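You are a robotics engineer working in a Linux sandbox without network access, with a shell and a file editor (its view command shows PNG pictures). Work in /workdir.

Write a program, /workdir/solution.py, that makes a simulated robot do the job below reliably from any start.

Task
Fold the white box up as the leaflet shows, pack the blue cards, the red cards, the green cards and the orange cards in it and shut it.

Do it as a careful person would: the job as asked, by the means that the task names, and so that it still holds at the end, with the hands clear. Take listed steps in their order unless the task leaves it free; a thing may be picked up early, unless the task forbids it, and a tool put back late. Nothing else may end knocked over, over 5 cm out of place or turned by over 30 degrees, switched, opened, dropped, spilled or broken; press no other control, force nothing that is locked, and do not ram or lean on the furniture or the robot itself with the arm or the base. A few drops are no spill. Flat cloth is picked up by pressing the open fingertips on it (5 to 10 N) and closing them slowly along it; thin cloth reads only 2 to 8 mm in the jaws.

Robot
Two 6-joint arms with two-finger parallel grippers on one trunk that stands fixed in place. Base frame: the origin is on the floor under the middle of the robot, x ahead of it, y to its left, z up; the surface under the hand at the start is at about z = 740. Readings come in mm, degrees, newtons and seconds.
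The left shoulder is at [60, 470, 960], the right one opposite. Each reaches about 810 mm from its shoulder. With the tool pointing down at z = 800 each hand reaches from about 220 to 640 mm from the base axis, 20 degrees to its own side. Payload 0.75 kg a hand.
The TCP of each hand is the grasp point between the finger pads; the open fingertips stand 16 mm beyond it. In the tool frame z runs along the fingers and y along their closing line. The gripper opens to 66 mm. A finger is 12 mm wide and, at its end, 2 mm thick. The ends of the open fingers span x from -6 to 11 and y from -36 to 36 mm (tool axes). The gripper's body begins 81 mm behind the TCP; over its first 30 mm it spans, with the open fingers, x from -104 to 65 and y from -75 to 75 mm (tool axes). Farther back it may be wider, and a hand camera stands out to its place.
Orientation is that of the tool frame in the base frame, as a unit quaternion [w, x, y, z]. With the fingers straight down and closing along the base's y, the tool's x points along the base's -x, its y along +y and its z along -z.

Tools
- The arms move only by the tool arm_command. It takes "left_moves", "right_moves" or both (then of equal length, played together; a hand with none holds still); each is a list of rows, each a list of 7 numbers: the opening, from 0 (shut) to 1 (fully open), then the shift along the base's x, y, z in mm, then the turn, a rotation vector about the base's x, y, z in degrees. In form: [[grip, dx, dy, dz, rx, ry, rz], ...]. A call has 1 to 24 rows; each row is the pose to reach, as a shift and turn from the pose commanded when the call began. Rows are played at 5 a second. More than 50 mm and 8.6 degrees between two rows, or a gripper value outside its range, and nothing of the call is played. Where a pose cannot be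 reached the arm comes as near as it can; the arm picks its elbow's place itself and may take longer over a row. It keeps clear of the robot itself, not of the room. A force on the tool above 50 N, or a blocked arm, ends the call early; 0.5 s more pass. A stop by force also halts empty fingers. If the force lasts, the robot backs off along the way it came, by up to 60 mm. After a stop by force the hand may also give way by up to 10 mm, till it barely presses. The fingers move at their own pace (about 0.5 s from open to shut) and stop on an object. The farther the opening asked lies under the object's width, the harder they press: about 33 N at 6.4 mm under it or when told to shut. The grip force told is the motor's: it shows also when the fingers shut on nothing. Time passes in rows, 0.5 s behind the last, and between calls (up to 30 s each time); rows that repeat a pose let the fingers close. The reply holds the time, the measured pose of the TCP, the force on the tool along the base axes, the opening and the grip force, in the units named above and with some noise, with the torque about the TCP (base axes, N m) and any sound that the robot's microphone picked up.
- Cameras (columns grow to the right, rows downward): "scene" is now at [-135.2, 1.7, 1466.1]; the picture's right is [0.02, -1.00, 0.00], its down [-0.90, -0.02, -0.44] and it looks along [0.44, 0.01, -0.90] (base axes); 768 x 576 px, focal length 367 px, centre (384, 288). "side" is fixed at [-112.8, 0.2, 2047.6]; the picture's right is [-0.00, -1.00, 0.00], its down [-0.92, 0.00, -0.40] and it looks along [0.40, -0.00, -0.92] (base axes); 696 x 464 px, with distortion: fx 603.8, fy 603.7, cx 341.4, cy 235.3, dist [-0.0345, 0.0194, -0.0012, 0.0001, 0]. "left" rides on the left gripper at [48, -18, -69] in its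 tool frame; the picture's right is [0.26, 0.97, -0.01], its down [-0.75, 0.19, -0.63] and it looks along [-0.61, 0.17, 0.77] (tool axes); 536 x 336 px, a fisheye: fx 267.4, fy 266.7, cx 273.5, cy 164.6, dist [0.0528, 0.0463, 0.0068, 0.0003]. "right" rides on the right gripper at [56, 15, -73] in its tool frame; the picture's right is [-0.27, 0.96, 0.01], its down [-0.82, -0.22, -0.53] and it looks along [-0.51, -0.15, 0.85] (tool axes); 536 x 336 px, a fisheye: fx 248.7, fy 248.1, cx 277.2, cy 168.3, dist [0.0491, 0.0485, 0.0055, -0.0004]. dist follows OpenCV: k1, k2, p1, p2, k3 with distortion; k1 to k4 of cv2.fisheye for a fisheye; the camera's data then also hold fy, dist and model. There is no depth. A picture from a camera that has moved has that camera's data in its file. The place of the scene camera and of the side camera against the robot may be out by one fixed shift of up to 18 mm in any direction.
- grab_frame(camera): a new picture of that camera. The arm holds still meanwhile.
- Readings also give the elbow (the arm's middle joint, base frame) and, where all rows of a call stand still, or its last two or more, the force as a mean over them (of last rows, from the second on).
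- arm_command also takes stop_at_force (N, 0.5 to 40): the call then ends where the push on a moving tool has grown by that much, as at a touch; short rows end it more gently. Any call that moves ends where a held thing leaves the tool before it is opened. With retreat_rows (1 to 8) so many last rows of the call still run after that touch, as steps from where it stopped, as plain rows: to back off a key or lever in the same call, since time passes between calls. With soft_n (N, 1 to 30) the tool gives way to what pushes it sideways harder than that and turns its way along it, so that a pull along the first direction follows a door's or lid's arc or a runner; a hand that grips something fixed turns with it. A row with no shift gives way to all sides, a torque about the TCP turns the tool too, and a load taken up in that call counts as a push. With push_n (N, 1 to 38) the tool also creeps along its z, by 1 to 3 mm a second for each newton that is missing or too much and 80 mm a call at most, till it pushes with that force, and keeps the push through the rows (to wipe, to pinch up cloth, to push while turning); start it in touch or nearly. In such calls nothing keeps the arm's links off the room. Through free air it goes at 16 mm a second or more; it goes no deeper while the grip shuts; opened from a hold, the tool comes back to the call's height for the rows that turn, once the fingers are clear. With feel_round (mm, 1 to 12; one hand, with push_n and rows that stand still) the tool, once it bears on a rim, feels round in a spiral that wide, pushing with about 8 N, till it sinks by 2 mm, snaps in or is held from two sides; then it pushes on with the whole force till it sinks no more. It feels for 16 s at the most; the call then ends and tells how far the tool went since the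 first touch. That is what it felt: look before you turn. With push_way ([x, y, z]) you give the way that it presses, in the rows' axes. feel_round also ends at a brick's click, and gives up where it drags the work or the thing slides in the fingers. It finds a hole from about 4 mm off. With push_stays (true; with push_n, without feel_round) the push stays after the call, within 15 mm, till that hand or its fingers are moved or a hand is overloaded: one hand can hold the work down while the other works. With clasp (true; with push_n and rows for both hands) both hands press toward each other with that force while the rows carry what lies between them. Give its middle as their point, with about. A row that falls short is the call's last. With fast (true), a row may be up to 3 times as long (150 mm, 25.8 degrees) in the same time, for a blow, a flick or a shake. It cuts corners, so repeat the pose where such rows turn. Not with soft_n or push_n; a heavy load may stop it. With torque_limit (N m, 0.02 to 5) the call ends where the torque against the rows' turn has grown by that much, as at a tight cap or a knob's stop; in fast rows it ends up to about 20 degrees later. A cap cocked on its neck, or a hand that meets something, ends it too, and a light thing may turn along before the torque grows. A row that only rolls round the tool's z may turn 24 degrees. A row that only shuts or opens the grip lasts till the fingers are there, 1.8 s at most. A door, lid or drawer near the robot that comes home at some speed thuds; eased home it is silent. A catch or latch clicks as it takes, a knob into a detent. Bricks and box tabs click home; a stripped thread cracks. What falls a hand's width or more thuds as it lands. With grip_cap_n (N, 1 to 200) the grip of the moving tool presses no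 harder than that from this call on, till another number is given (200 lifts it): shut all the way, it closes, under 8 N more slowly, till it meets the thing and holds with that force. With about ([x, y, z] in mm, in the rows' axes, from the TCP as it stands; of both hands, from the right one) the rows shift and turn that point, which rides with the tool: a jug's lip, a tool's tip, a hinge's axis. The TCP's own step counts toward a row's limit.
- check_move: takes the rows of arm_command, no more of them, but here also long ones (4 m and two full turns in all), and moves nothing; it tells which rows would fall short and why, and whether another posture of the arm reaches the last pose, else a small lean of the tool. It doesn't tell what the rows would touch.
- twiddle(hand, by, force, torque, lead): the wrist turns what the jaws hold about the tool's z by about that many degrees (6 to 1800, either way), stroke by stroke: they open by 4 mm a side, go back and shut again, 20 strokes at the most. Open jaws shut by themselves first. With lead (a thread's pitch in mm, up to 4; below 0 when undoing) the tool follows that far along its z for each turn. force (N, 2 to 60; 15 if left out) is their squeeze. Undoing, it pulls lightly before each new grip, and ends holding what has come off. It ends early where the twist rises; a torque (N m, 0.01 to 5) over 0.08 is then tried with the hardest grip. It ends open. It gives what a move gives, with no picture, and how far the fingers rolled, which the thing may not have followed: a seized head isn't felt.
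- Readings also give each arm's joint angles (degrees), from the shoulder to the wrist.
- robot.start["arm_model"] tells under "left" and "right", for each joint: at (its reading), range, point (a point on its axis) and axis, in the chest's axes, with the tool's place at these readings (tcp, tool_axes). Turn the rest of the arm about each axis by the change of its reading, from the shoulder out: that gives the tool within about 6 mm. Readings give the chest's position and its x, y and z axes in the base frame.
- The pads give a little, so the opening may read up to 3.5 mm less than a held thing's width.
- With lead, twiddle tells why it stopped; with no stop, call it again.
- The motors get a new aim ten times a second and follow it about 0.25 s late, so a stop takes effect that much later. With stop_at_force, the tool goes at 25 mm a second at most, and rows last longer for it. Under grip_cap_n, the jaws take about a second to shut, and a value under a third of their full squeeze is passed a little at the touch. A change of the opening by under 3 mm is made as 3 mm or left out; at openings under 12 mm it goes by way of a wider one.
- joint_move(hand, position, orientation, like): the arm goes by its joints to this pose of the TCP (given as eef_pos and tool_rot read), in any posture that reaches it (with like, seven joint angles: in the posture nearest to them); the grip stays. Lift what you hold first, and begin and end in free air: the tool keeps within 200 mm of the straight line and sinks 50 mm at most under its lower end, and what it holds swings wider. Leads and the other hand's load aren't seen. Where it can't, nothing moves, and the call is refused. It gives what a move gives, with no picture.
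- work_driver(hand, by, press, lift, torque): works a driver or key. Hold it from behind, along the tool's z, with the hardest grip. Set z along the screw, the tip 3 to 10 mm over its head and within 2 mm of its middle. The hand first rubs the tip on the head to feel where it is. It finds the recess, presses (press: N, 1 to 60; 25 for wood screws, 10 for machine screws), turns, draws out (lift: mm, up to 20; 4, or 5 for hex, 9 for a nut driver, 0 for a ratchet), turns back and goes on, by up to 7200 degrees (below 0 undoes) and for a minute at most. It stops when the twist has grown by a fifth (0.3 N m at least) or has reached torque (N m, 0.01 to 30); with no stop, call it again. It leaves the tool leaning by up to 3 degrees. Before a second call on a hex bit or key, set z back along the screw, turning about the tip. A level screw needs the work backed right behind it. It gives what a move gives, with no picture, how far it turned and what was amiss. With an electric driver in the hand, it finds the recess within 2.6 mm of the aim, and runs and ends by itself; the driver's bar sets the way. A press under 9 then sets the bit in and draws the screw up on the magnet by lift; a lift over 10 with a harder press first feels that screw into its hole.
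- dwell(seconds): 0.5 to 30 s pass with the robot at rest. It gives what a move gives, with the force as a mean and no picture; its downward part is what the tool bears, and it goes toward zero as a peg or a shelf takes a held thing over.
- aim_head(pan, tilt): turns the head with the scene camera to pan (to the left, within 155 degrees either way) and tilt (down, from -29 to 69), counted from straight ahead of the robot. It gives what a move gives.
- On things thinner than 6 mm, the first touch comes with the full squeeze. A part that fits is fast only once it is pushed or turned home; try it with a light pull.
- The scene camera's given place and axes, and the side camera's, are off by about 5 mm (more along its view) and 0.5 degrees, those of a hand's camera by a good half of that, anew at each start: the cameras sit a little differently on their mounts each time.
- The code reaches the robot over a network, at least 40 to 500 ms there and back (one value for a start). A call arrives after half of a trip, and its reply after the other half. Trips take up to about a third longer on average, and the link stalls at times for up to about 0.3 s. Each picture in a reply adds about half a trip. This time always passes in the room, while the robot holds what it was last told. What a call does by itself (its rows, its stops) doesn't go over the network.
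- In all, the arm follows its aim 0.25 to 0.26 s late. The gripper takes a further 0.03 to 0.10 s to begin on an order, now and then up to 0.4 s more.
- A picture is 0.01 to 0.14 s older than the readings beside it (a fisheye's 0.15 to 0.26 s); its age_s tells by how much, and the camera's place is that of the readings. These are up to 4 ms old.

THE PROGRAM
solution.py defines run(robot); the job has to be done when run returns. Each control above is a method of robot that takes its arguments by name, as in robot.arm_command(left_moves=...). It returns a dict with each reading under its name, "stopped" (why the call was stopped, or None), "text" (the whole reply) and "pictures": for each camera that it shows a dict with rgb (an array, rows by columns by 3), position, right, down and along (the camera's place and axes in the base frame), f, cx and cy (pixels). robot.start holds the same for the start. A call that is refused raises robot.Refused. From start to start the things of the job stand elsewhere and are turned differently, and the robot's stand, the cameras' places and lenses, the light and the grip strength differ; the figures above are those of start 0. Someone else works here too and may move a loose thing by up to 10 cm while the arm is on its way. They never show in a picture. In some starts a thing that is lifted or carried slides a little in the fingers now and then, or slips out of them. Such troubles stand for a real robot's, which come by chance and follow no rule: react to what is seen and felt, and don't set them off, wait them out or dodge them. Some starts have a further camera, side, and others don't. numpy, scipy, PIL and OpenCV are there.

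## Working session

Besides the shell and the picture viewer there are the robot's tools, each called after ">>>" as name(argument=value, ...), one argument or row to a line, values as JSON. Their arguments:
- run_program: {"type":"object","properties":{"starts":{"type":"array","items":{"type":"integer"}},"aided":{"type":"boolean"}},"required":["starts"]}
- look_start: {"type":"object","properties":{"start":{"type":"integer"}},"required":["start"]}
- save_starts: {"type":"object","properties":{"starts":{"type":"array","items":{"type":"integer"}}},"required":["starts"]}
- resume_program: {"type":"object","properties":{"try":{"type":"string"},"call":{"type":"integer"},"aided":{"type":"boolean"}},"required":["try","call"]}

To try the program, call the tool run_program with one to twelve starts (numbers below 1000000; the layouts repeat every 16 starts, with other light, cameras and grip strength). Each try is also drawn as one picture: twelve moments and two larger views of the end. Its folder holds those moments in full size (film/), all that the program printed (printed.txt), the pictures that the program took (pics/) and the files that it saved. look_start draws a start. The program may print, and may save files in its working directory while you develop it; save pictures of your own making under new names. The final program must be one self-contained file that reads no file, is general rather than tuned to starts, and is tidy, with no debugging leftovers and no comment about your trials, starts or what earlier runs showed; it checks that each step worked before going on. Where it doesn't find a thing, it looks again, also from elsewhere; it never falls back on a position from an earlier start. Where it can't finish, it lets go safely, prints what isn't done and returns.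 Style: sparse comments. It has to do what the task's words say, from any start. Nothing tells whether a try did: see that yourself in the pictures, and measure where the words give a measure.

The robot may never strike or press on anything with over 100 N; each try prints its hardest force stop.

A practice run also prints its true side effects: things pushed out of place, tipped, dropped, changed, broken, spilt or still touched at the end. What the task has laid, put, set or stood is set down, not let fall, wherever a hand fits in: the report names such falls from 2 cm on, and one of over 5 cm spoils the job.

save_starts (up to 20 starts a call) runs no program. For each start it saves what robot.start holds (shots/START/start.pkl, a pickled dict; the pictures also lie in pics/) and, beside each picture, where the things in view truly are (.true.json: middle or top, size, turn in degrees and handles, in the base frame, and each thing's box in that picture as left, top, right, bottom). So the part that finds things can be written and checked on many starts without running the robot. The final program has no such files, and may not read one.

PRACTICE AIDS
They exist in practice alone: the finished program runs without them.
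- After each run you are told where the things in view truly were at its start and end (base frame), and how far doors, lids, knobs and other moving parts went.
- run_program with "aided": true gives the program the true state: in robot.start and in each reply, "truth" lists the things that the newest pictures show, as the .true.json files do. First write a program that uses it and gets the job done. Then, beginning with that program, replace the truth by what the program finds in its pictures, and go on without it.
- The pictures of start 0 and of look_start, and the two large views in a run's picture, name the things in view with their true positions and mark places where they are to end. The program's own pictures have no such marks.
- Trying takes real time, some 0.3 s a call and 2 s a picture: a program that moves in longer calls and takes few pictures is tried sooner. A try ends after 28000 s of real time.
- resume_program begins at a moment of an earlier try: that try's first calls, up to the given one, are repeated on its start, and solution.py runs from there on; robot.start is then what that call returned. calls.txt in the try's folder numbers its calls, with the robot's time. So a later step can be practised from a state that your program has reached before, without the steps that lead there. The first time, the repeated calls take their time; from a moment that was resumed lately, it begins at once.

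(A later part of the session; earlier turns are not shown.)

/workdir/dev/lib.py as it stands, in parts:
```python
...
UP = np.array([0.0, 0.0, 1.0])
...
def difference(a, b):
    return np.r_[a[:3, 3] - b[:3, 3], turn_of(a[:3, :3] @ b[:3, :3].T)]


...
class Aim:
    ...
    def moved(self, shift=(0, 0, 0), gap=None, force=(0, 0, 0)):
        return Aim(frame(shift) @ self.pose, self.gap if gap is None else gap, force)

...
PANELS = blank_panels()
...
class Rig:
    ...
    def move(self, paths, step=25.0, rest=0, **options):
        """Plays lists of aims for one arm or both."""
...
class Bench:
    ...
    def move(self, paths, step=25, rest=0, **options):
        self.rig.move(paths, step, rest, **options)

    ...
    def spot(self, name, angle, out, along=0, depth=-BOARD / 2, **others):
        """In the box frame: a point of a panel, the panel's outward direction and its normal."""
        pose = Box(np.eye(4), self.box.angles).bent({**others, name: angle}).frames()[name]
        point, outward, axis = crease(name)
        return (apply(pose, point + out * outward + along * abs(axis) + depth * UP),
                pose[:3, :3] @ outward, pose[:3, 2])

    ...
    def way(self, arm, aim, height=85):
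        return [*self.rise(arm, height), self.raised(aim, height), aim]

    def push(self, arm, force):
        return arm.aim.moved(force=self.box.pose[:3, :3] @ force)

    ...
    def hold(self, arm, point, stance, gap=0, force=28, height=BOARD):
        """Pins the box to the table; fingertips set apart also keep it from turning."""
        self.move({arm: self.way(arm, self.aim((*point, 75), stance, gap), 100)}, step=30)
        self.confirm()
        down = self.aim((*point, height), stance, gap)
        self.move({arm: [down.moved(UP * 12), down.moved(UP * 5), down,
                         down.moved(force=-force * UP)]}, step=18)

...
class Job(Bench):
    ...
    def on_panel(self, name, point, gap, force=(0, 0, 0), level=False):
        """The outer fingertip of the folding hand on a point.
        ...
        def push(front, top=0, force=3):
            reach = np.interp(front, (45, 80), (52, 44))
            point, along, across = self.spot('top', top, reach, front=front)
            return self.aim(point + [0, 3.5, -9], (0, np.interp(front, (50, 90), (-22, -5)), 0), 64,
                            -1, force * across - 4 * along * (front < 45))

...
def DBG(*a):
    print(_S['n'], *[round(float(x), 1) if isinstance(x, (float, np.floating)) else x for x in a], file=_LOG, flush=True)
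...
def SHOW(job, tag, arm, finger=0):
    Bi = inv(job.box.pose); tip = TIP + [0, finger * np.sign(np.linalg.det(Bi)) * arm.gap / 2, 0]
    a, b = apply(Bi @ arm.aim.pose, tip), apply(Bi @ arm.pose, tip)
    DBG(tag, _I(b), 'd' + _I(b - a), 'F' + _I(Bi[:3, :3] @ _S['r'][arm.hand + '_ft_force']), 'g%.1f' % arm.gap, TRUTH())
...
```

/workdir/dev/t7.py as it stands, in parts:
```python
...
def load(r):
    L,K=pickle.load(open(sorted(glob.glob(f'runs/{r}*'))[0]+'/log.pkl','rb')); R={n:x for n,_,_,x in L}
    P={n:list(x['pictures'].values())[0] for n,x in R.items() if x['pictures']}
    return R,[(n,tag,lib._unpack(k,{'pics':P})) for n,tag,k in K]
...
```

```bash
cd /workdir && cat src/d_job.py
```

```text
# --------------------------------------------------------- the work bench

class Bench:
    """Keeps track of the box and the packs, and moves the hands about them."""

    def __init__(self, robot):
        self.rig = Rig(robot)
        self.box = self.lid_arm = self.front_arm = self.table_edge = None
        self.packs, self.packed, self.tilts = {}, {}, {}
        self.slips = dict.fromkeys(PANELS, 0)

    def move(self, paths, step=25, rest=0, **options):
        self.rig.move(paths, step, rest, **options)

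    def aim(self, *args, **options):
        return Aim.at(self.box.pose, *args, **options)

    def spot(self, name, angle, out, along=0, depth=-BOARD / 2, **others):
        """In the box frame: a point of a panel, the panel's outward direction and its normal."""
        pose = Box(np.eye(4), self.box.angles).bent({**others, name: angle}).frames()[name]
        point, outward, axis = crease(name)
        return (apply(pose, point + out * outward + along * abs(axis) + depth * UP),
                pose[:3, :3] @ outward, pose[:3, 2])

    def tip(self, arm, finger=0):
        side = finger * np.sign(np.linalg.det(self.box.pose))
        return apply(inv(self.box.pose) @ arm.pose, TIP + [0, side * arm.gap / 2, 0])

    def raised(self, aim, height):
        return aim.moved(UP * max(0, self.box.pose[2, 3] + height + TIP[2] - aim.pose[2, 3]))

    def rise(self, arm, height=85):
        return [arm.aim.moved(), self.raised(arm.aim, height)]

    def way(self, arm, aim, height=85):
        return [*self.rise(arm, height), self.raised(aim, height), aim]

    def push(self, arm, force):
        return arm.aim.moved(force=self.box.pose[:3, :3] @ force)

    def work_against(self, holder, arm, aims, step, rest=0):
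        """Moves one hand while the holding hand counters its sideways push on the box."""
        def counter(aim):
            force = -1.3 * aim.force * [1, 1, 0]
            twist = np.cross(apply(aim.pose, TIP) - apply(pose, TIP), force)[2]
            return Aim(pose, holder.aim.gap, force + holder.aim.force * UP, twist)

        pose, rows = holder.aim.pose, arm.rows(aims, step)
        self.move({arm: rows, holder: [*map(counter, rows)]}, rest=rest)

    def park(self, *arms):
        for arm in self.rig.arms.values():
            arm.trim = np.zeros(6)
        self.move({arm: [Aim.at(np.eye(4), (250, 400 * arm.side, 960), (0, 0, 0), OPEN)]
                   for arm in arms or self.rig.arms.values()}, step=30)

    def post(self, arm, out=1):
        """Where a hand waits at its end of the box, looking along it."""
        s = 1 if arm is self.lid_arm else -1
        return self.aim((0, 87 + 213 * s + (60 * s - 20) * out, 160), (0, 0, -90 * s), OPEN)

    def withdraw(self, *arms, height=100):
        for arm in arms:
            if norm(difference(self.post(arm).pose, arm.aim.pose)) > 20:
                self.move({arm: [*self.rise(arm, height), self.post(arm)]}, step=30)

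    def let_go(self):
        arms = self.rig.arms.values()
        self.move({arm: [arm.aim.moved(gap=min(OPEN, arm.gap + 20) if arm.gap > 1 else 0)]
                   for arm in arms}, rest=3, grip_cap_n=200)
        if self.box:
            self.move({arm: self.rise(arm, 130) for arm in arms}, step=15)

    def survey(self):
        self.park()
        for pan in (0, 25, -25):
            self.rig.take(self.rig.robot.aim_head(pan=pan, tilt=52))
            self.box = find_blank(self.rig.view('scene'))
            if self.box:
                break
        if pan:
            self.rig.take(self.rig.robot.aim_head(pan=0, tilt=52))
        expect(self.box, 'the flat box is nowhere to be seen')
        order = HANDS if np.linalg.det(self.box.pose) > 0 else HANDS[::-1]
        self.lid_arm, self.front_arm = (self.rig.arms[hand] for hand in order)
        DBG('survey', self.box.pose[:3, 3], heading(self.box.pose[:, 0]), TRUTH())

    def calibrate(self):
        """Uses the flat blank as a target to bring the arms and the cameras into one frame."""
        self.survey()
        sights = self.sight(self.front_arm, -1, -70) + self.sight(self.lid_arm, 1, 170)
        view = self.rig.view('scene')
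        expect(agreement(view, self.box).mean() > 0.2, 'the box was moved')
        told = inv(self.rig.head_error) @ view.pose
        view.pivot, view.doubt = self.box.pose[:3, 3], (20, 0.6)
        Fit([view], self.box, [1e-3] * 6)
        pose = self.adjust(sights)
        self.rig.head_error = pose @ inv(self.box.pose) @ view.pose @ inv(told)
        self.box, view.pose = Box(pose), self.rig.head_error @ told
        self.table_edge = table_front(view, pose[2, 3])
        KEEP('cal', view=view, box=self.box)
        DBG('table', np.array(self.table_edge) * [100, 1], pose[:3, 3], ERR(self))

    def sight(self, arm, s, v):
        """In several postures: the arm's joint readings, and its tool as seen against the blank."""
        stops = [((-30, v, 110), (-15, 15 * s, 0)),
                 ((60, v, 70), (-15, 30 * s, 45 * s)),
                 ((50, v + 30 * s, 60), (-5, 35 * s, 90 * s)),
                 ((-90, v, 70), (-10, 20 * s, 90 * s)),
                 ((-70, v + 50 * s, 60), (0, 5 * s, 0)),
                 ((-20, v - 30 * s, 90), (-25, 20 * s, -45 * s)),
                 ((-30, v + 30 * s, 80), (-10, 10 * s, -90 * s))]
        x, y, z = apply(self.box.pose, (0, v, 0))
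        mirror = self.lid_arm.side
        over = frame((np.clip(x, 380, 430), y - mirror * v, z), np.diag([1, mirror, 1]))
        error, sights = np.eye(4), []
        for k, (point, stance) in enumerate(stops):
            aim = Aim.at(over, point, stance, OPEN)
            if k and arm.strain(aim) > 45:
                continue
            self.move({arm: [aim]}, step=30, rest=2)
            view = self.rig.picture(arm.hand)
            if k == 0:
                arm.mount = frame(finger_shift(view, arm.reading))
            camera = arm.mount @ inv(arm.reading) @ view.pose
            view.pose = error @ arm.pose @ camera
            view.pivot, view.doubt = arm.pose[:3, 3], (12, 3)
            fit = Fit([view], self.box, [1e-3] * 6, reaches=(40, 30, 16, 8, 5, 3))
            KEEP('sight', view=view, box=self.box, counts=fit.counts, total=fit.total, spread=fit.spread, agree=agreement(view, self.box).mean())
            if fit.counts[0] > 60 and fit.spread[6:9].max() < 1:
                seen = view.pose @ inv(camera)
                error = frame(difference(seen, arm.pose)[:3])
                sights.append((arm, arm.measured, inv(self.box.pose) @ seen))
        self.park(arm)
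        DBG('sights', arm.hand, len(sights), arm.mount[:3, 3])
        expect(len(sights) >= 3, f'the {arm.hand} camera did not find the box')
        return sights

    def adjust(self, sights):
        """Finds the joints' offsets that suit the sights; returns the blank's true pose."""
        centre = self.box.pose[:3, 3]
        prior = np.array([20, 20, 20, 0.3, 0.3, 2] + [0.6, 0.8, 0.8, 2, 2, 2, 0.35, 0.35, 0.35] * 2)
        level = np.r_[0, 0, 0, np.degrees(np.cross(self.box.pose[:3, 2], UP)), np.zeros(18)]

        def misfits(x):
            pose, rows = nudge(x[:6], centre) @ self.box.pose, []
            for arm, q, seen in sights:
                own = x[6:].reshape(2, 9)[HANDS.index(arm.hand)]
                tool = arm.forward(q + own[:6]) @ frame(axes=rot(own[6:]))
                rows.append(difference(pose @ seen, tool) / [1.3, 1.3, 1.3, 0.3, 0.3, 0.3])
            return np.r_[np.ravel(rows), (x - level) / prior]

        x = least_squares(misfits, level, loss='soft_l1', f_scale=2, x_scale=prior).x
        DBG('adjust', x, misfits(x)[:-24].reshape(-1, 6).std(0))
        for arm, own in zip(self.rig.arms.values(), x[6:].reshape(2, 9)):
            arm.q = arm.q - arm.offset + own[:6]
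            arm.offset, arm.mount = own[:6], frame(axes=rot(own[6:])) @ arm.mount
            arm.aim = Aim(arm.forward(arm.q), arm.aim.gap)
        return nudge(x[:6], centre) @ self.box.pose

    def locate(self, shapes=()):
        """Finds the box again in the head camera's picture; returns that picture."""
        def fitted(box):
            return Fit([view], box, (10, 10, 0.01, 0.01, 0.01, 3)).box

        view = self.rig.view('scene')
        box = fitted(self.box)
        if agreement(view, box).mean() < 0.3 or norm(difference(box.pose, self.box.pose)) > 10:
            for guess in map(self.box.bent, ({}, *shapes[::1 + len(shapes) // 9])):
                box = max(box, fitted(guess), fitted(search(view, guess, range(-45, 46, 3))),
                          key=lambda b: agreement(view, b).sum())
        self.box = box
        return view

    def confirm(self):
        """With a hand about to touch the box: is it still where it was?"""
        known = self.box
        view = self.locate()
        change = difference(self.box.pose, known.pose)
        KEEP('confirm', view=view, box=self.box, known=known)
        expect(norm(change[:2]) < 7 and abs(change[5]) < 3, 'the box was moved')
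        self.box = known

    def measure(self, views, *choices):
        """Fits the box and its creases; each choice lists the shapes that a part may have."""
        KEEP('look', views=views, box=self.box, choices=choices)
        doubt = (3, 3, 0.01, 0.01, 0.01, 1)
        self.box = Fit(views, self.box, doubt, reaches=(5, 3, 2)).box
        for shapes in choices:
            self.box = max(map(self.box.bent, shapes), key=lambda box: sum(
                (agreement(view, box) + 0.4).sum() for view in views))
            hinges = {name: 4 for name in shapes[0] if name != 'top'}
            self.box = Fit(views, self.box, doubt, hinges, (5, 3, 2)).box
        DBG('look', [int(100 * agreement(view, self.box).mean()) for view in views], ERR(self))
        expect(agreement(views[0], self.box).mean() > 0.1, 'the box does not look as it should')

    def look(self, *choices):
        """Measures the box from above and from both ends, with the hands clear."""
        arms = self.front_arm, self.lid_arm
        self.withdraw(*arms)
        views = [self.locate(*choices[:1])]
        self.move({arm: [self.post(arm, 0)] for arm in arms}, step=30, rest=2)
        views += map(self.rig.view, HANDS)
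        self.move({arm: [self.post(arm)] for arm in arms}, step=30)
        self.measure(views, *choices)

    def hold(self, arm, point, stance, gap=0, force=28, height=BOARD):
        """Pins the box to the table; fingertips set apart also keep it from turning."""
        self.move({arm: self.way(arm, self.aim((*point, 75), stance, gap), 100)}, step=30)
        self.confirm()
        down = self.aim((*point, height), stance, gap)
        self.move({arm: [down.moved(UP * 12), down.moved(UP * 5), down,
                         down.moved(force=-force * UP)]}, step=18)

    def slide_box(self, x, y, spare=0):
        """Brings the box, square to the robot, to a place where both arms can work on it."""
        for slack in (1, 1.3, 1.7, 2.2):
            pose = self.box.pose
            step = np.r_[x, y * self.lid_arm.side, 0, 0, 0, 0] - np.r_[
                pose[:2, 3], 0, 0, 0, heading(pose[:, 0])]
            if max(-step[0] / 6, step[0] / 9, abs(step[1]) / 12, abs(step[5]) / 4.5) < slack:
                return
            goal = nudge(step, pose[:3, 3]) @ pose
            if norm(step[:2]) > 25 or spare:
                self.clear_way(goal, spare)
            if self.box.angles['front'] > 80:
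                self.slide_by_wall(self.front_arm, (-30, -78.2, 22), (-15, 0, 0), goal)
            elif self.box.angles['near side'] > 50:
                self.slide_by_wall(self.lid_arm, (-108.5, 15, 16), (0, 22, 90), goal, splay=10)
            else:
                self.slide_by_ends(goal)
            self.box, spare = Box(goal, self.box.angles), 0
            self.look()
        raise Trouble('the box did not slide')

    def slide_by_ends(self, goal):
        """Takes the flat blank along between two fingertips that press on its ends."""
        def ends(arm, s):
            choices = [[Aim.at(pose, (0, 70.7 + 253.8 * s, 0), (-lean, 12 * s, 0), 64, s)
                        for pose in (self.box.pose, goal)] for lean in (0, 8, 16, 24)]
            return min(choices, key=lambda aims: sum(map(arm.strain, aims)))

        hovers, slides = {}, {}
        for arm, s in (self.lid_arm, 1), (self.front_arm, -1):
            (a, b), out = ends(arm, s), s * self.box.pose[:3, 1]
            hovers[arm] = self.way(arm, a.moved(8 * out + 60 * UP), 110)
            slides[arm] = [a.moved(7 * out + 8 * UP), a.moved(6 * out, force=-4 * UP),
                           a.moved(force=-4 * UP), a.moved(force=-4 * UP - 4 * out),
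                           *(a.moved(force=-down * UP - 8 * out) for down in (4, 3, 2, 1)),
                           *(a.moved(height * UP, force=-8 * out) for height in range(7)),
                           *(a.toward(b, t).moved(7 * UP, force=-8 * out)
                             for t in np.linspace(0, 1, 14)),
                           b.moved(force=-8 * out), b.moved(force=-4 * out), b.moved(8 * out)]
        self.move(hovers, step=30)
        self.confirm()
        self.move(slides, step=15)
        self.move({arm: self.rise(arm, 110) for arm in slides})

    def slide_by_wall(self, arm, point, stance, goal, splay=0):
        def straddle(pose):
            return Aim.at(pose, np.subtract(point, (splay, 0, 0)), stance, 40 + splay)

        self.move({arm: self.way(arm, self.raised(straddle(self.box.pose), 72), 100)}, step=30)
        self.confirm()
        self.move({arm: [straddle(self.box.pose)]}, step=15)
        self.move({arm: [Aim.at(self.box.pose, point, stance, 0)]}, step=4, rest=2)
        expect(0.7 < arm.gap < 13, 'the wall is not between the fingers')
        self.move({arm: [Aim.at(goal, point, stance, 0)]}, step=12)
        self.move({arm: [straddle(goal)]}, step=4, rest=2)
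        self.move({arm: self.rise(arm)})

    # ------------------------------------------------------------- packs

    def find_packs(self):
        wanted = [colour for colour in HUES if colour not in self.packed]
        self.packs = {}
        self.park()
        for pan in (0, 30, -30):
            if pan:
                self.rig.take(self.rig.robot.aim_head(pan=pan, tilt=52))
            view = self.rig.view('scene') if pan else self.locate()
            taken = [pack.place for pack in (*self.packed.values(), *self.packs.values())]
            self.packs.update(spot_packs(view, self.box, wanted, taken))
            KEEP('packs', view=view, box=self.box, packs=self.packs, taken=taken, wanted=wanted)
            wanted = [colour for colour in wanted if colour not in self.packs]
            if not wanted:
                break
        if pan:
            self.rig.take(self.rig.robot.aim_head(pan=0, tilt=52))
        DBG('packs', *[PERR(self, c, p) for c, p in self.packs.items()], *wanted)

    def clear_way(self, goal, spare):
        """Sets aside the packs that lie where the box is to go."""
        known = self.box.pose
        self.find_packs()
        expect(norm(difference(self.box.pose, known)) < 8, 'the box was moved')
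        shape = np.vstack(Box(np.eye(4), self.box.angles).corners())
        if self.box.angles['near side'] <= 50:
            shape = np.vstack([shape, (0, -197, 0), (0, 338, 0)])
        ground = np.vstack([apply(pose, shape)
                            for pose in (known, goal, goal @ frame((0, spare, 0)))])
        for colour in sorted(self.packs, key=lambda c: -abs(self.packs[c].place[1])):
            if overlap(self.packs[colour].footprint(20 if spare else 8), ground):
                self.carry_pack(colour, self.free_place(colour, ground), 30)
                self.park()

    def free_place(self, colour, ground):
        pack = self.packs[colour]
        arm = self.arm_for(pack)
        others = [ground] + [p.footprint() for c, p in self.packs.items() if c != colour]
        places = [(x, y * arm.side, self.box.pose[2, 3])
                  for x in range(290, 581, 10) for y in range(250, 441, 10)
                  if x > np.polyval(self.table_edge, y * arm.side) + 55]
        for place in sorted(places, key=lambda p: norm(p - pack.place)):
            room = Pack(frame(place), pack.scale).footprint(27)
            if not any(overlap(room, other) for other in others):
                return frame(place)
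        raise Trouble(f'there is no room to set the {colour} cards aside')

    def arm_for(self, pack):
        return self.rig.arms['left' if pack.place[1] > 0 else 'right']

    @staticmethod
    def on_pack(pose, lean, gap=OPEN, height=0):
        return Aim.at(pose, (-7 * sin(lean), 0, 5 + height), (lean, 0, 0), gap)

    @staticmethod
    def swing(start, end):
        """From one aim to another, turning about the vertical alone so that a pack stays level."""
        step = (end.numbers() - start.numbers()) * [1, 1, 1, 0, 0, 1]
        return [Aim(nudge(step * t, start.pose[:3, 3]) @ start.pose, 0)
                for t in np.linspace(0, 1, 6)]

    def plan_carry(self, arm, start, end, height):
        """The easiest way to carry a pack by its long sides: (start, end, lean), or None."""
        def ways(pose):
            ahead = heading(pose[:3, 3] - arm.points[1])
            return [p for p in (pose, pose @ frame(axes=rot(UP * 180)))
                    if abs(heading(p[:, 0])) < 160 and abs(heading(p[:, 0]) - ahead) < 165]

        best, plan = np.inf, None
        for a, b, lean in product(ways(start), ways(end), range(-20 if height > 50 else -35, 31, 5)):
            strains = [*map(arm.strain, self.swing(self.on_pack(a, lean), self.on_pack(b, lean)))]
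            cost = 2 * abs(lean) + max(strains) + strains[0] + strains[-1]
            if max(strains) < 90 and cost < best:
                best, plan = cost, (a, b, lean)
        return plan

    def inspect(self, arm, colour):
        """Measures a pack with the camera of the hand that hovers over it."""
        view, pack = self.rig.view(arm.hand), self.packs[colour]
        KEEP('inspect', view=view, pack=pack, colour=colour, box=self.box)
        yaw = heading(pack.pose[:, 0])
        pack = fit_pack(view, pack.place, yaw + np.arange(-90, 90, 5), 40, 2, (0.93, 1, 1.07), 0.005)
        score = pack.score
        pack = fit_pack(view, pack.place, heading(pack.pose[:, 0]) + np.arange(-4, 5), 5, 1)
        DBG('inspect', round(score * 100), PERR(self, colour, pack))
        expect(score > 1.35, f'the {colour} cards were moved')
        change = difference(pack.pose, self.packs[colour].pose)
        self.packs[colour] = pack
        return norm(change[:2]) < 12 and abs(change[5]) < 15

    def bring_near(self, arm, colour):
        """Moves a far pack toward the shoulder, if need be with the fingertips hooked behind it."""
        def blocked(shift):
            swept = np.vstack([pack.footprint(), pack.footprint(20) + shift])
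            return sum(overlap(swept, other) for other in others)

        def hook(place):
            lean = np.interp(norm((arm.points[1] - place)[:2]), (540, 690), (0, 36))
            return Aim.at(frame(place), UP * 6,
                          (lean * cos(home), lean * sin(home), 10 * arm.side), 0)

        pack = self.packs[colour]
        home = heading(arm.points[1] - pack.place)
        others = self.box.corners() + [p.footprint() for c, p in self.packs.items() if c != colour]
        shift = min((rot(UP * (home + turn)) @ [length, 0, 0] for length in (90, 70)
                     for turn in (0, 15, -15, 30, -30, 45, -45)), key=blocked)
        goal, way = frame(shift) @ pack.pose, unit(shift)
        if self.plan_carry(arm, pack.pose, goal, 8):
            return self.carry_pack(colour, goal, 8)
        edge = ((pack.footprint() - pack.place) @ way).min()
        aims = [hook(pack.place + s * way) for s in np.arange(edge - 30, edge + norm(shift), 6)]
        aims = [aim for aim in aims if arm.strain(aim) < 125]
        expect(aims, f'the {colour} cards are out of reach')
        DBG('hook', colour, shift, len(aims))
        self.move({arm: self.way(arm, aims[0].moved(UP * 25), 70)}, step=30)
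        self.move({arm: [*aims, aims[-1].moved(UP * 30 - 8 * way)]}, step=8)
        self.move({arm: self.rise(arm)})
        self.find_packs()

    def take_pack(self, arm, colour, goal, height):
        for _ in range(6):
            expect(colour in self.packs, f'the {colour} cards are nowhere to be seen')
            plan = self.plan_carry(arm, self.packs[colour].pose, goal, height)
            if not plan:
                self.bring_near(arm, colour)
                continue
            start, end, lean = plan
            DBG('grasp', colour, heading(start[:, 0]), heading(end[:, 0]), lean)
            back = np.interp(lean, (-35, -10, 30), (100, 15, 55))
            hover = self.on_pack(start @ frame((-back, 0, 0)), max(lean, -10), height=55)
            self.move({arm: self.way(arm, hover, 70)}, step=30, rest=2)
            if self.inspect(arm, colour):
                break
        else:
            raise Trouble(f'the {colour} cards are out of reach')
        pack = self.packs[colour]
        turn = wrap(heading(pack.pose[:, 0]) - heading(start[:, 0]), 180)
        pose = frame(pack.place, start[:3, :3] @ rot(UP * turn))
        self.move({arm: [self.on_pack(pose, lean, height=45)]}, step=12)
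        for aside in (0, 2.5, -2.5):
            grasp = self.on_pack(pose @ frame((0, aside, 0)), lean)
            self.move({arm: [grasp.moved(UP * 22)]}, step=12)
            self.rig.settle(arm)
            self.move({arm: [grasp]}, step=6)
            SHOW(self, 'down', arm)
            if arm.pose[2, 3] < grasp.pose[2, 3] + 7:
                break
        else:
            raise Trouble(f'a finger landed on the {colour} cards')
        self.move({arm: [grasp.moved(gap=0)]}, rest=3)
        expect(44 < arm.gap < 64, f'the {colour} cards are not between the fingers')
        return end, lean

    def carry_pack(self, colour, goal, height):
        """Takes a pack and sets it down at a goal, coming to it at that height over the table."""
        def check():
            expect(arm.gap > width - 4, f'the {colour} cards slipped out of the fingers')

        def carry_to(down):
            self.move({arm: [self.raised(arm.aim, height + 5)]}, step=12)
            check()
            self.move({arm: self.swing(arm.aim, self.raised(down, height + 5))}, step=20)
            self.rig.settle(arm)
            check()
            self.move({arm: [down, down.moved(force=-3 * UP)]}, step=8)
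            SHOW(self, 'set', arm)
            check()
            expect(arm.pose[2, 3] < down.pose[2, 3] + 16, f'the {colour} cards caught on something')

        arm = self.arm_for(self.packs[colour])
        end, lean = self.take_pack(arm, colour, goal, height)
        width, source = arm.gap, arm.aim
        try:
            carry_to(self.on_pack(end, lean, 0))
        except Trouble:
            check()
            carry_to(source)
            raise
        self.move({arm: [arm.aim.moved(gap=min(OPEN, width + 8))]}, rest=3)
        self.move({arm: self.rise(arm)}, step=15)
        self.packs[colour] = Pack(end, (width + 1.2) / PACK[1])
```

```bash
cd /workdir && sed -n 178,250p src/e_steps.py; diff -r src src_064; cat dev/hook.py | head -80; cat dev/all.py
```

```text
        self.withdraw(arm, holder)

    # ------------------------------------------------------------ front wall

    FRONTS = [{'front': front, 'top': top, 'inner': inner}
              for front in (0, 8, 16, 24, 30, 36, 42, 48, 56, 66, 78, 90)
              for top, inner in ((0, 0), (16, 2), (32, 4), (45, 4), (58, 4), (70, 4), (82, 4),
                                 (10, 82), (55, 56), (82, 56), (84, 96))]

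    def on_side(self, u, gap, height=3, finger=0, force=0):
        return self.aim((u, 25, height), (0, 22, 90), gap, finger, -force * UP)

    def take_side(self):
        """Pinches the near side upright and pins the box to the table by it."""
        arm, side = self.lid_arm, self.on_side
        self.move({arm: self.way(arm, side(-116, 52, 78), 100)}, step=30)
        self.confirm()
        self.move({arm: [side(-116, 52, 6)]})
        self.move({arm: [side(-98, 44, 3, -1, 6), side(-104, 8, 3, -1, 6), side(-106, 0, force=6),
                         side(-106, 0, force=28)]}, step=4, rest=1)
        SHOW(self, 'side', arm)
        expect(arm.gap > 0.7, 'the near side is not between the fingers')
        slack, self.box.angles['near side'] = self.box.angles['near side'], 90
        self.locate()
        DBG('located', ERR(self))
        self.box.angles['near side'] = slack

    def free_side(self):
        arm, side = self.lid_arm, self.on_side
        self.move({arm: [side(-106, 0, 4)]}, rest=1)
        self.move({arm: [side(-106, 14, 7)]}, rest=1)
        self.move({arm: [side(-106, 14, 17), side(-114, 48, 23)]}, step=6, rest=1)
        self.withdraw(arm)

    def raise_front(self):
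        """Stands the front wall up and creases the inner wall so that it stays bent over."""
        def push(front, top=0, force=3):
            reach = np.interp(front, (45, 80), (52, 44))
            point, along, across = self.spot('top', top, reach, front=front)
            return self.aim(point + [0, 3.5, -9], (0, np.interp(front, (50, 90), (-22, -5)), 0), 64,
                            -1, force * across - 4 * along * (front < 45))

        arm, holder = self.front_arm, self.lid_arm
        self.lay_ready(-125)
        self.take_side()
        self.move({arm: self.way(arm, self.aim((0, -194, 12), (0, -22, 0), 64, -1))})
        self.move({holder: [self.on_side(-106, 0), self.on_side(-106, 0, 25)],
                   arm: [self.aim((0, -192, 0), (0, -22, 0), 64, -1)]}, step=6)
        self.work_against(holder, arm, [push(6, force=0), push(8, force=0)], 4)
        SHOW(self, 'under', arm, -1)
        self.move({holder: [self.on_side(-106, 0), self.on_side(-106, 0, force=28)]}, step=6)
        self.work_against(holder, arm, [push(a) for a in (15, 22, 30, 38)], 5)
        SHOW(self, 'lifted', arm, -1)
        self.work_against(holder, arm, [push(a, force=2) for a in range(50, 91, 10)], 8)
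        for force in (5, 9, 13):
            self.work_against(holder, arm, [push(90, 32, force)], 4, 1)
            SHOW(self, 'broken', arm, -1)
            if self.tip(arm, -1)[1] > -55:
                break
        self.crease_top(arm, holder)
        self.move({arm: self.rise(arm, 115)}, step=15)
        self.free_side()

    def crease_top(self, arm, holder):
        """Takes the inner wall, lays the front wall back by it and presses the two together."""
        def handle(front, lean, gap=0):
            point = self.spot('front', front, 49.3, 40, 0)[0]
            return self.aim(point + [0, 30 * sin(lean), 30 * cos(lean)], (0, lean, 0), gap)

        def press(top, lean, gap, force=0):
            point, _, across = self.spot('top', top, 32, 40, front=0)
            return self.aim(point, (0, lean, 0), gap, -1, force * across)

diff -r src/d_job.py src_064/d_job.py
12d11
<         self.slips = dict.fromkeys(PANELS, 0)
360c359
<         expect(score > 1.35, f'the {colour} cards were moved')
---
>         expect(score > 1.55, f'the {colour} cards were moved')
diff -r src/e_steps.py src_064/e_steps.py
10c10
<         'near side': (49.2, 140, 55, 50, (-6, -20, 90), (66, 66), (0, 35, 30)),
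---
>         'near side': (49.2, 140, 55, 50, (-6, -20, 90), (66, 66), (0, 32, 30)),
13c13
<         'flap': (41.0, 126, 42, 0, (0, 12, 0), (0, 143), (-5, -31, 0)),
---
>         'flap': (41.0, 126, 42, 0, (0, 10, 0), (0, 150), (-5, -30, 0)),
95,96c95
<         finger = np.sign(attitude(*stance)[:, 1] @ out)
<         squeeze = (22 if 'far' in name else 26) + 3.5 * min(2, self.slips[name])
---
>         finger, squeeze = np.sign(attitude(*stance)[:, 1] @ out), 26 if name == 'flap' else 22
116d114
<         self.slips[name] += slipped
387,389c385,387
<     LIDS = [{'back': back, 'lid': lid, 'flap': 90 if lid > 70 else 60} for back, lid in (
<         *product(range(0, 49, 8), (0, 20, 35)), *product(range(44, 77, 8), range(44, 61, 4)),
<         (82, 62), (86, 76), (87, 80), (87, 84), (88, 88), (88, 93))]
---
>     LIDS = [{'back': back, 'lid': lid, 'flap': 88 if lid > 70 else 60} for back, lid in (
>         (0, 0), (12, 0), (24, 0), (36, 0), (48, 0), (12, 20), (30, 20), (48, 20), (48, 35),
>         (48, 48), (60, 50), (72, 55), (82, 62), (85, 72), (87, 80), (88, 86), (89, 92))]
467,468c465,466
<                          [{'back': 90 - a, 'lid': lid + a} for a in (0, 5) for lid in lids],
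<                          [{'flap': flap} for flap in flaps])
---
>                          [{'back': 90 - slack, 'lid': lid + slack, 'flap': flap}
>                           for slack, lid, flap in product((0, 5), lids, flaps)])
472c470
<             _, v, z = self.spot('flap', flap, 36, 0, -3, lid=lid)[0]
---
>             _, v, z = self.spot('flap', flap, 32, 0, -3, lid=lid)[0]
475,476c473
<         back, lid, flap = glance(range(48, 69), range(30, 71, 5))
<         ajar = back + lid - 86
---
>         back, lid, flap = glance(range(52, 69), (30, 45, 60))
478,479c475,476
<         self.move({helper: [*map(on_flap, [lid] * 6, np.linspace(flap, 104, 6), np.arange(0, 4, 0.7))],
<                    arm: [self.behind(90, ajar, (0, -1 - 0.6 * k, -2)) for k in range(6)]}, rest=1)
---
>         self.move({helper: [on_flap(lid, a, 0.7 * k) for k, a in enumerate(np.linspace(flap, 104, 6))],
>                    arm: [self.behind(90, 64, (0, -1 - 0.6 * k, -2.3)) for k in range(6)]}, rest=1)
482c479
<                    arm: [*(self.behind(90, a, (0, -4, -3)) for a in np.linspace(ajar, 79, 6)),
---
>                    arm: [*(self.behind(90, a, (0, -4, -3)) for a in np.linspace(65, 79, 6)),
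488c485
<         back, lid, flap = glance(range(72, 88), (40, 50, 55, 60, 95))
---
>         back, lid, flap = glance(range(72, 88), (45, 60, 95))


import pickle, base64, zlib, traceback
np.set_printoptions(precision=1, suppress=True, linewidth=220)
_LOG = open('log.txt', 'w')
_S = dict(n=0, truth={}, log=[])
def DBG(*a):
    print(_S['n'], *[round(float(x), 1) if isinstance(x, (float, np.floating)) else x for x in a], file=_LOG, flush=True)
_SHORT = lambda n: n.replace('white box ', '').replace('right ', 'R').replace('left ', 'L').replace('front ear', 'fe').replace('back ear', 'be').replace('lid wing', 'wing').replace(' wall', '').replace('wall ', '').replace('lid flap', 'flap')
def TRUTH():
    t = _S['truth']
    if 'white box' not in t: return ''
    b = t['white box']
    now = np.r_[b['centre'], b['yaw'], b['tilt']]; moved = abs(now - _LAST.get('@', 0)).max() > 1.5
    if moved: _LAST['@'] = now
    return '| ' + (_I(now) + ' ') * int(moved) + ' '.join('%s=%.0f' % (_SHORT(k), v['now']) for k, v in sorted(t.items()) if 'now' in v and _changed(k, v['now']))
def SHOW(job, tag, arm, finger=0):
    Bi = inv(job.box.pose); tip = TIP + [0, finger * np.sign(np.linalg.det(Bi)) * arm.gap / 2, 0]
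    a, b = apply(Bi @ arm.aim.pose, tip), apply(Bi @ arm.pose, tip)
    DBG(tag, _I(b), 'd' + _I(b - a), 'F' + _I(Bi[:3, :3] @ _S['r'][arm.hand + '_ft_force']), 'g%.1f' % arm.gap, TRUTH())
class _Spy:
    def __init__(s, robot): s._r = robot; s.Refused = robot.Refused; s.start = robot.start; s._see(robot.start)
    def _see(s, r):
        if 'truth' in r: _S['truth'].update({x['name']: x for x in r['truth']})
        if 'left_eef_pos' in r: _S['r'] = r
    def __getattr__(s, name):
        f = getattr(s._r, name)
        def g(**kw):
            r = f(**kw); _S['n'] += 1; s._see(r)
            for p in r['pictures'].values(): p['n'] = _S['n']
            _S['log'].append((_S['n'], name, kw, r))
            ex = [l[:260] for l in r['text'].split('\n') if not l.startswith(('left_', 'right_', 'chest', 'head pan', 'time:', 'left joints', 'right joints', 'taken', 'every row', 'stops so far', 'stopped in'))]
            if ex or r['stopped']: DBG('  !!', (r['stopped'] or '')[:90], ex)
            return r
        return g
_KEEP = []
def KEEP(tag, **kw): _KEEP.append((_S['n'], tag, pickle.loads(pickle.dumps(_pack({**kw, 'truth': _S['truth']}, {})))))
def _pack(o, memo):
    if type(o).__name__ in globals() and type(o) is globals()[type(o).__name__] and hasattr(o, '__dict__'):
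        if isinstance(o, _Spy): return ('@spy',)
        if isinstance(o, View): return ('@view', o.data.get('n'), o.pose, o.pivot, o.doubt)
        if id(o) in memo: return ('@ref', id(o))
        memo[id(o)] = 1
        return ('@obj', id(o), type(o).__name__, _pack(o.__dict__, memo))
    if isinstance(o, dict): return {k: _pack(v, memo) for k, v in o.items()}
    if isinstance(o, list): return [_pack(v, memo) for v in o]
    return o
def _unpack(o, memo):
    if isinstance(o, tuple) and o and isinstance(o[0], str) and o[0][0] == '@':
        if o[0] == '@spy': return memo['spy']
        if o[0] == '@ref': return memo[o[1]]
        if o[0] == '@view':
            if 'pics' not in memo: return None
            v = View(memo['pics'][o[1]]); v.pose, v.pivot, v.doubt = o[2:]; return v
        x = memo[o[1]] = object.__new__(globals()[o[2]]); x.__dict__.update(_unpack(o[3], memo)); return x
    if isinstance(o, dict): return {k: _unpack(v, memo) for k, v in o.items()}
    if isinstance(o, list): return [_unpack(v, memo) for v in o]
    return o
def SLUG(n): return n.replace('folding the ', '').replace('packing the ', '').replace(' cards', '').split(' the ')[0].replace(' ', '')
def CKPT(job, name):
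    name = SLUG(name)
    DBG('== CKPT', name, 't=%d' % _S['r']['time'], TRUTH())
    pickle.dump((_S['n'], _pack(job, {})), open('ck_%s.pkl' % name, 'wb'))
def PIC(job, *cams):
    for c in cams: KEEP('pic', view=job.rig.view(c if isinstance(c, str) else c.hand), box=job.box)
    pass
Aim.twist = 0
def run(robot):
    spy = _Spy(robot)
    try:
        if RESUME:
            _S['n'], st = pickle.loads(zlib.decompress(base64.b64decode(RESUME[1])))
            job = _unpack(st, {'spy': spy})
        else: job = Job(spy)
        main(job, RESUME and RESUME[0])
    except Exception:
        DBG(' '.join(l.strip() for l in traceback.format_exc().split('\n') if '^^' not in l).replace('File "solution.py",', '')[-500:]); print('EXC')
    finally:
        pickle.dump((_S['log'], _KEEP), open('log.pkl', 'wb'))
_TN = {'far side': 'right side', 'near side': 'left side', 'front': 'front wall', 'top': 'wall top', 'inner': 'inner wall', 'back': 'back wall', 'lid': 'lid', 'flap': 'lid flap', 'far wing': 'right lid wing', 'near wing': 'left lid wing',
def main(job, resumed):
    steps = job.steps(); names = [SLUG(s[0]) for s in steps]
    for s in steps[names.index(resumed) + 1 if resumed else 0:]:
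        job.insist(*s, tries=TRIES)
        if SLUG(s[0]) == UNTIL: return
    job.park(); DBG('DONE'); print('DONE')
```

```bash
cd /workdir && ls runs | tail -12; cat runs/065_start32/log.txt | cut -c1-220 | head -20; tail -5 runs/065_start32/calls.txt | cut -c1-250; grep -n -E "^ ?[0-9]* *(in|pried)" runs/064_start32/log.txt | cut -c1-200 | head -30
```

```text
061_start14
062_start15
063_start7
064_start17
064_start20
064_start22
064_start28
064_start29
064_start30
064_start31
064_start32
065_start32
97   !! stopped in row 10 (right hand): the arm was blocked (hand on something outside); the comma []
99 TROUBLE folding the near side stopped in row 10 (right hand): the arm was blocked (hand on something outside); the commanded pose is now the measured one | (420 -79 742 0 0) Rside=68
108 look [96, 91, 87] err -0.1 -0.1 y0.1 | 
108 AGAIN folding the near side
108 Traceback (most recent call last):  line 1884, in run main(job, RESUME and RESUME[0])  line 1923, in main job.insist('folding the near side', job.fold_flap, job.is_folded, 'near side', tries=1)  line 1358, in insist 
104 205.7 s grab_frame
105 207.8 s arm_command
106 208.0 s grab_frame
107 208.5 s grab_frame
108 210.0 s arm_command
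9:43 inspect 241 b(5 -1 0 0) s1.5
14:75 in (154 -57 1) d(-3 -2 -1) F(31 5 -2) g61.2 | 
15:79 pried 3 2  (147 -58 28) d(-3 -3 -1) F(24 3 4) g60.3 | Rside=33
20:97 in (-156 48 0) d(1 -2 -2) F(-23 -8 12) g61.0 | 
21:101 pried 3 4 6 (-91 32 27) d(62 -18 8) F(0 -1 -3) g57.6 | 
26:119 in (-156 48 0) d(1 -2 -2) F(-21 -4 5) g60.3 | 
27:125 pried 5 2 6 (-148 48 27) d(1 -2 -3) F(-16 1 0) g59.7 | Lside=35
46:214 inspect 211 r(-2 -3 0 0) s1.4
78:320 in (141 225 5) d(-5 0 3) F(27 -7 3) g61.3 | 
79:325 pried 4 9  (76 187 9) d(-64 -38 -13) F(4 -4 -1) g58.3 | Rwing=2
86:359 in (-143 216 4) d(2 1 2) F(-23 9 14) g60.4 | Rbe=96
87:364 pried 4 9 6 (-87 222 30) d(55 7 16) F(1 2 -2) g57.6 | 
92:381 in (-143 215 4) d(2 0 2) F(-24 10 14) g60.9 | Rwing=88 Rside=90
93:389 pried 7 12 6 (-89 219 36) d(51 4 15) F(-4 -2 -3) g58.5 | Lwing=116
98:406 in (1 322 3) d(1 -4 3) F(-2 23 14) g60.9 | Rbe=92
99:414 pried 7 10  (2 317 24) d(2 -4 1) F(-5 25 3) g61.2 | flap=30
106:430 inspect 192 r(-2 -1 1 0) s1.2
112:464 inspect 249 b(5 -2 0 -1) s1.7
120:479 inspect 182 r(-3 -2 2 0) s1.2
128:498 inspect 184 g(5 1 1 -1) s1.3
136:517 inspect 177 o(-3 -1 0 0) s1.4
148:562 in (1 -73 55) d(1 0 -2) F(2 -2 2) g60.0 | Lbe=89 lid=82 flap=102 Rbe=89
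```

```bash
cd /workdir && cat > /tmp/q.py <<'E'
import pickle,numpy as np,sys
np.set_printoptions(precision=1,suppress=True,linewidth=200)
for run,ns in (('065_start32',[96,97]),('064_start32',[96,97,98,99,100,101])):
    log,keep=pickle.load(open(f'runs/{run}/log.pkl','rb'))
    for n,name,kw,r in log:
        if n in ns:
            print(run,n,name)
            if n==97:
                for k,v in kw.items(): print(k); print(np.array(v))
            print(r['right_eef_pos'],r['right_joint angles'],r['right_ft_force'],r['left_eef_pos'],r['left_ft_force'],r['time'])
E
python3 /tmp/q.py
```

```text
065_start32 96 arm_command
[289.6, -35.7, 774.2] [60.0, 33.7, 0.0, 102.0, 12.0, 25.6, -43.5] [1.3, 1.2, 3.1] [496.1, 0.4, 762.4] [6.0, -5.4, 24.8] 187.0
065_start32 97 arm_command
right_moves
[[  1.   -0.5  -0.8  -3.8  -0.2   0.1   0. ]
 [  1.   -1.   -1.6  -7.5  -0.4   0.2   0. ]
 [  1.   -1.4  -2.3 -11.2  -0.6   0.3   0. ]
 [  1.   -1.8  -3.  -14.8  -0.7   0.4   0.1]
 [  0.9   8.   -3.2 -13.   -0.3   0.1  -0.6]
 [  0.9  17.   -4.8 -12.2  -0.1  -0.2  -1.3]
 [  0.9  35.6  -9.4  -8.2   0.7  -1.3  -2.9]
 [  0.9  54.1 -14.8  -4.    1.5  -2.4  -4.6]
 [  0.9  72.5 -21.    0.3   2.3  -3.5  -6.2]
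 [  0.9  90.7 -28.    4.7   3.   -4.6  -7.8]]
left_moves
[[  0.    0.    0.    0.    0.    0.    0. ]
 [  0.    0.    0.    0.    0.    0.    0. ]
 [  0.    0.    0.    0.    0.    0.    0. ]
 [  0.    0.    0.    0.    0.    0.    0. ]
 [  0.    0.    0.    0.    0.    0.    0. ]
 [  0.  -21.1 -10.1  -5.5   0.6   1.5  -2.3]
 [  0.  -42.4 -19.2 -10.9   1.2   2.9  -4.5]
 [  0.  -63.9 -27.5 -16.1   1.9   4.4  -6.8]
 [  0.  -85.6 -34.7 -21.1   2.5   5.8  -9.1]
 [  0.  -85.6 -34.7 -21.1   2.5   5.8  -9.1]]
[294.1, -38.2, 760.5] [59.5, 35.7, 0.0, 101.4, 12.3, 24.8, -44.7] [-1.1, -1.6, 2.7] [485.2, -1.0, 763.4] [-4.2, 3.5, 4.1] 190.1
064_start32 96 arm_command
[290.3, -36.7, 773.5] [60.1, 33.7, 0.0, 102.0, 11.0, 25.6, -42.2] [0.0, 0.1, 3.2] [495.1, -1.2, 762.7] [2.6, -1.4, 26.7] 188.4
064_start32 97 arm_command
right_moves
[[  1.   -0.5  -0.8  -3.8  -0.2   0.1   0. ]
 [  1.   -1.   -1.6  -7.5  -0.4   0.2   0. ]
 [  1.   -1.4  -2.3 -11.2  -0.6   0.3   0. ]
 [  1.   -1.8  -3.  -14.8  -0.7   0.4   0.1]
 [  0.9   8.   -3.2 -13.   -0.3   0.1  -0.6]
 [  0.9  17.   -4.8 -12.2  -0.1  -0.2  -1.3]
 [  0.9  32.4  -8.6  -8.9   0.6  -1.1  -2.6]
 [  0.9  47.7 -12.9  -5.5   1.2  -2.   -4. ]
 [  0.9  63.  -17.7  -1.9   1.9  -2.9  -5.4]]
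left_moves
[[  0.    0.    0.    0.    0.    0.    0. ]
 [  0.    0.    0.    0.    0.    0.    0. ]
 [  0.    0.    0.    0.    0.    0.    0. ]
 [  0.    0.    0.    0.    0.    0.    0. ]
 [  0.    0.    0.    0.    0.    0.    0. ]
 [  0.  -24.  -10.9  -7.    0.8   1.7  -2.5]
 [  0.  -48.3 -20.6 -13.8   1.6   3.5  -4.9]
 [  0.  -48.3 -20.6 -13.8   1.6   3.5  -4.9]
 [  0.  -48.3 -20.6 -13.8   1.6   3.5  -4.9]]
[294.7, -37.6, 760.7] [59.5, 35.6, 0.0, 101.6, 12.0, 24.3, -43.7] [-23.3, -7.6, 11.7] [492.6, -1.6, 762.6] [13.7, -1.7, 27.8] 191.2
064_start32 98 arm_command
[295.0, -37.4, 763.2] [59.5, 35.3, 0.0, 101.5, 11.7, 24.7, -43.3] [-19.2, -0.7, -7.1] [492.5, -1.6, 762.6] [14.7, -0.4, 29.0] 192.7
064_start32 99 arm_command
[295.3, -37.2, 767.8] [59.5, 34.8, 0.0, 101.5, 11.4, 25.1, -43.0] [-19.6, -1.7, -6.6] [492.6, -1.6, 762.6] [15.1, -1.0, 29.5] 193.7
064_start32 100 arm_command
[295.6, -36.7, 770.9] [59.5, 34.4, 0.0, 101.5, 11.4, 25.4, -43.1] [-18.1, 0.7, -5.2] [492.6, -1.5, 762.6] [16.0, -0.6, 29.7] 194.9
064_start32 101 arm_command
[355.7, -57.2, 788.3] [52.8, 33.2, 0.0, 100.1, 9.8, 25.0, -43.3] [0.4, -1.1, -3.3] [492.3, -1.6, 762.8] [12.7, -1.2, 28.1] 196.1
```

```bash
cd /workdir && cat > dev/e27.py <<'E'
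def main(job, resumed):
    job.slips = dict.fromkeys(PANELS, 0)
    name = 'near side'
    width, most, _, place, _, *held = job.FLAPS[name]
    arm, holder = job.front_arm, job.lid_arm
    job.hold(holder, *held)
    start, out, _ = job.spot(name, 0, width, place)
    def low(off, force=(0, 0, 0)):
        return job.on_panel(name, start + off * out, 58 + off, force, level=True)
    job.move({arm: job.way(arm, low(7).moved(10 * UP))})
    job.move({arm: [low(7, -4 * UP), low(0, -6 * UP - 4 * out)]}, step=3)
    for squeeze in (22, 24, 26, 27, 28, 29, 30, 31, 32):
        job.move({arm: [low(0, -6 * UP - squeeze * out)], holder: [job.push(holder, (squeeze - 8) * out - 30 * UP)]}, step=3, rest=5)
        SHOW(job, 'in %d' % squeeze, arm)
        DBG(difference(arm.command, arm.reading), difference(holder.command, holder.reading))
E
./build e27 064_start32:farside
```

```text
resume runs/064_start32 call 92
```

>>> resume_program(
  try="064_start32",
  call=92,
  aided=true,
)

```text
start 32: the program ran to its end; ended at 201 s after 12 calls; force stops 0; side effects: cardbox left side is still touched; picture: runs/066_start32/film.png
truly, at the start (base frame, mm): white box middle [396.0, -119.0, 742.0], turned -13.0 degrees; blue cards middle [296.0, -354.0, 750.0], turned 15.0 degrees; white box inside top [396.0, -117.0, 743.0], turned -13.0 degrees; red cards middle [373.0, 264.0, 750.0], turned -36.0 degrees; green cards middle [515.0, -391.0, 750.0], turned -160.0 degrees; orange cards middle [445.0, 348.0, 750.0], turned 169.0 degrees; white box left lid wing middle [327.0, 114.0, 742.0], turned to 0.0 degrees (shut 90.0, open 0.0); white box left back ear middle [293.0, 14.0, 742.0], turned to 0.0 degrees (shut 90.0, open 0.0); white box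 lid middle [444.0, 83.0, 742.0], turned to 0.0 degrees (shut 90.0, open 0.0); white box back wall middle [420.0, -16.0, 742.0], turned to -0.0 degrees (shut 90.0, open 0.0); white box lid flap middle [466.0, 177.0, 742.0], turned to 0.0 degrees (shut 90.0, open 0.0); white box left side middle [268.0, -89.0, 742.0], turned to 0.0 degrees (shut 90.0, open 0.0); white box right lid wing middle [562.0, 58.0, 742.0], turned to 0.0 degrees (shut 90.0, open 0.0); white box left front ear middle [243.0, -193.0, 742.0], turned to -0.0 degrees (shut 90.0, open 0.0); white box right back ear middle [548.0, -46.0, 742.0], turned to 0.0 degrees (shut 90.0, open 0.0); white box front wall middle [371.0, -222.0, 742.0], turned to -0.0 degrees (shut 90.0, open 0.0)
truly, at the end (base frame, mm): white box middle [420.0, -79.0, 742.0], turned 0.0 degrees; blue cards middle [291.0, -374.0, 750.0], turned 0.0 degrees; white box inside top [420.0, -77.0, 743.0], turned 0.0 degrees; red cards middle [365.0, 292.0, 750.0], turned -29.0 degrees; green cards middle [515.0, -391.0, 750.0], turned -160.0 degrees; orange cards middle [445.0, 348.0, 750.0], turned 169.0 degrees; white box left side middle [289.0, -78.0, 742.0], turned to 0.0 degrees (shut 90.0, open 0.0); white box right back ear middle [536.0, 26.0, 765.0], turned to -0.1 degrees (shut 90.0, open 0.0); white box left back ear middle [290.0, 28.0, 743.0], turned to 1.3 degrees (shut 90.0, open 0.0); white box back wall middle [421.0, 27.0, 742.0], turned to -0.0 degrees (shut 90.0, open 0.0); white box right side middle [535.0, -80.0, 765.0], turned to 68.5 degrees (shut 90.0, open 0.0); white box right lid wing middle [542.0, 131.0, 742.0], turned to 0.0 degrees (shut 90.0, open 0.0); white box lid middle [421.0, 128.0, 742.0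], turned to 0.0 degrees (shut 90.0, open 0.0); white box left front ear middle [288.0, -185.0, 742.0], turned to 0.0 degrees (shut 90.0, open 0.0); white box left lid wing middle [301.0, 132.0, 742.0], turned to 0.0 degrees (shut 90.0, open 0.0); white box right front ear middle [535.0, -187.0, 765.0], turned to -0.2 degrees (shut 90.0, open 0.0)
truly, parts that move: white box left lid wing turns from 90 (shut) to 0 (open) degrees: 0 at the start, 0 to 0 on the way, 0 at the end; white box left back ear turns from 90 (shut) to 0 (open) degrees: 0 at the start, 0 to 1.3 on the way, 1.3 at the end; white box lid turns from 90 (shut) to 0 (open) degrees: 0 at the start, 0 to 0 on the way, 0 at the end; white box back wall turns from 90 (shut) to 0 (open) degrees: -0 at the start, -0 to -0 on the way, -0 at the end; white box lid flap turns from 90 (shut) to 0 (open) degrees: 0 at the start, 0 to 0 on the way, -0 at the end; white box left side turns from 90 (shut) to 0 (open) degrees: 0 at the start, 0 to 0 on the way, 0 at the end; white box right lid wing turns from 90 (shut) to 0 (open) degrees: 0 at the start, 0 to 0 on the way, 0 at the end; white box left front ear turns from 90 (shut) to 0 (open) degrees: -0 at the start, -0 to -0 on the way, 0 at the end
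EXC
```

```bash
cd /workdir && W=200 ./lg
```

```text
## runs/066_start32 07:42
98 in 22 (-126 48 3) d(1 -2 -2) F(-22 -6 6) g60.5 | (418 -79 742 0 0) Rside=69
98 [ 57.9 -12.4  14.1   2.8  -3.5  -4.9] [-65.8  -6.2 -59.    5.9   6.1  -6.6]
99 in 24 (-126 49 3) d(1 -1 -1) F(-22 -5 6) g60.4 | 
99 [ 62.9 -14.5  15.2   2.9  -3.7  -5.9] [-71.5  -9.  -60.4   6.    6.1  -7.2]
100 in 26 (-125 48 3) d(2 -2 -1) F(-24 -6 7) g61.0 | 
100 [ 67.5 -16.2  16.4   3.1  -3.9  -6.1] [-77.3 -11.4 -61.3   6.3   6.4  -7.7]
101 in 27 (-125 49 3) d(2 -1 -1) F(-25 -6 7) g61.1 | 
101 [ 69.5 -17.4  17.    3.1  -3.9  -6.3] [-80.3 -12.7 -61.9   6.3   6.4  -8.2]
102   !! stopped in row 3 (right hand): the arm was blocked (hand on something outside); the comman []
104  1884, in run main(job, RESUME and RESUME[0])  line 1933, in main job.move({arm: [low(0, -6 * UP - squeeze * out)], holder: [job.push(holder, (squeeze - 8) * out - 30 * UP)]}, step=3, rest=5)  lin
```

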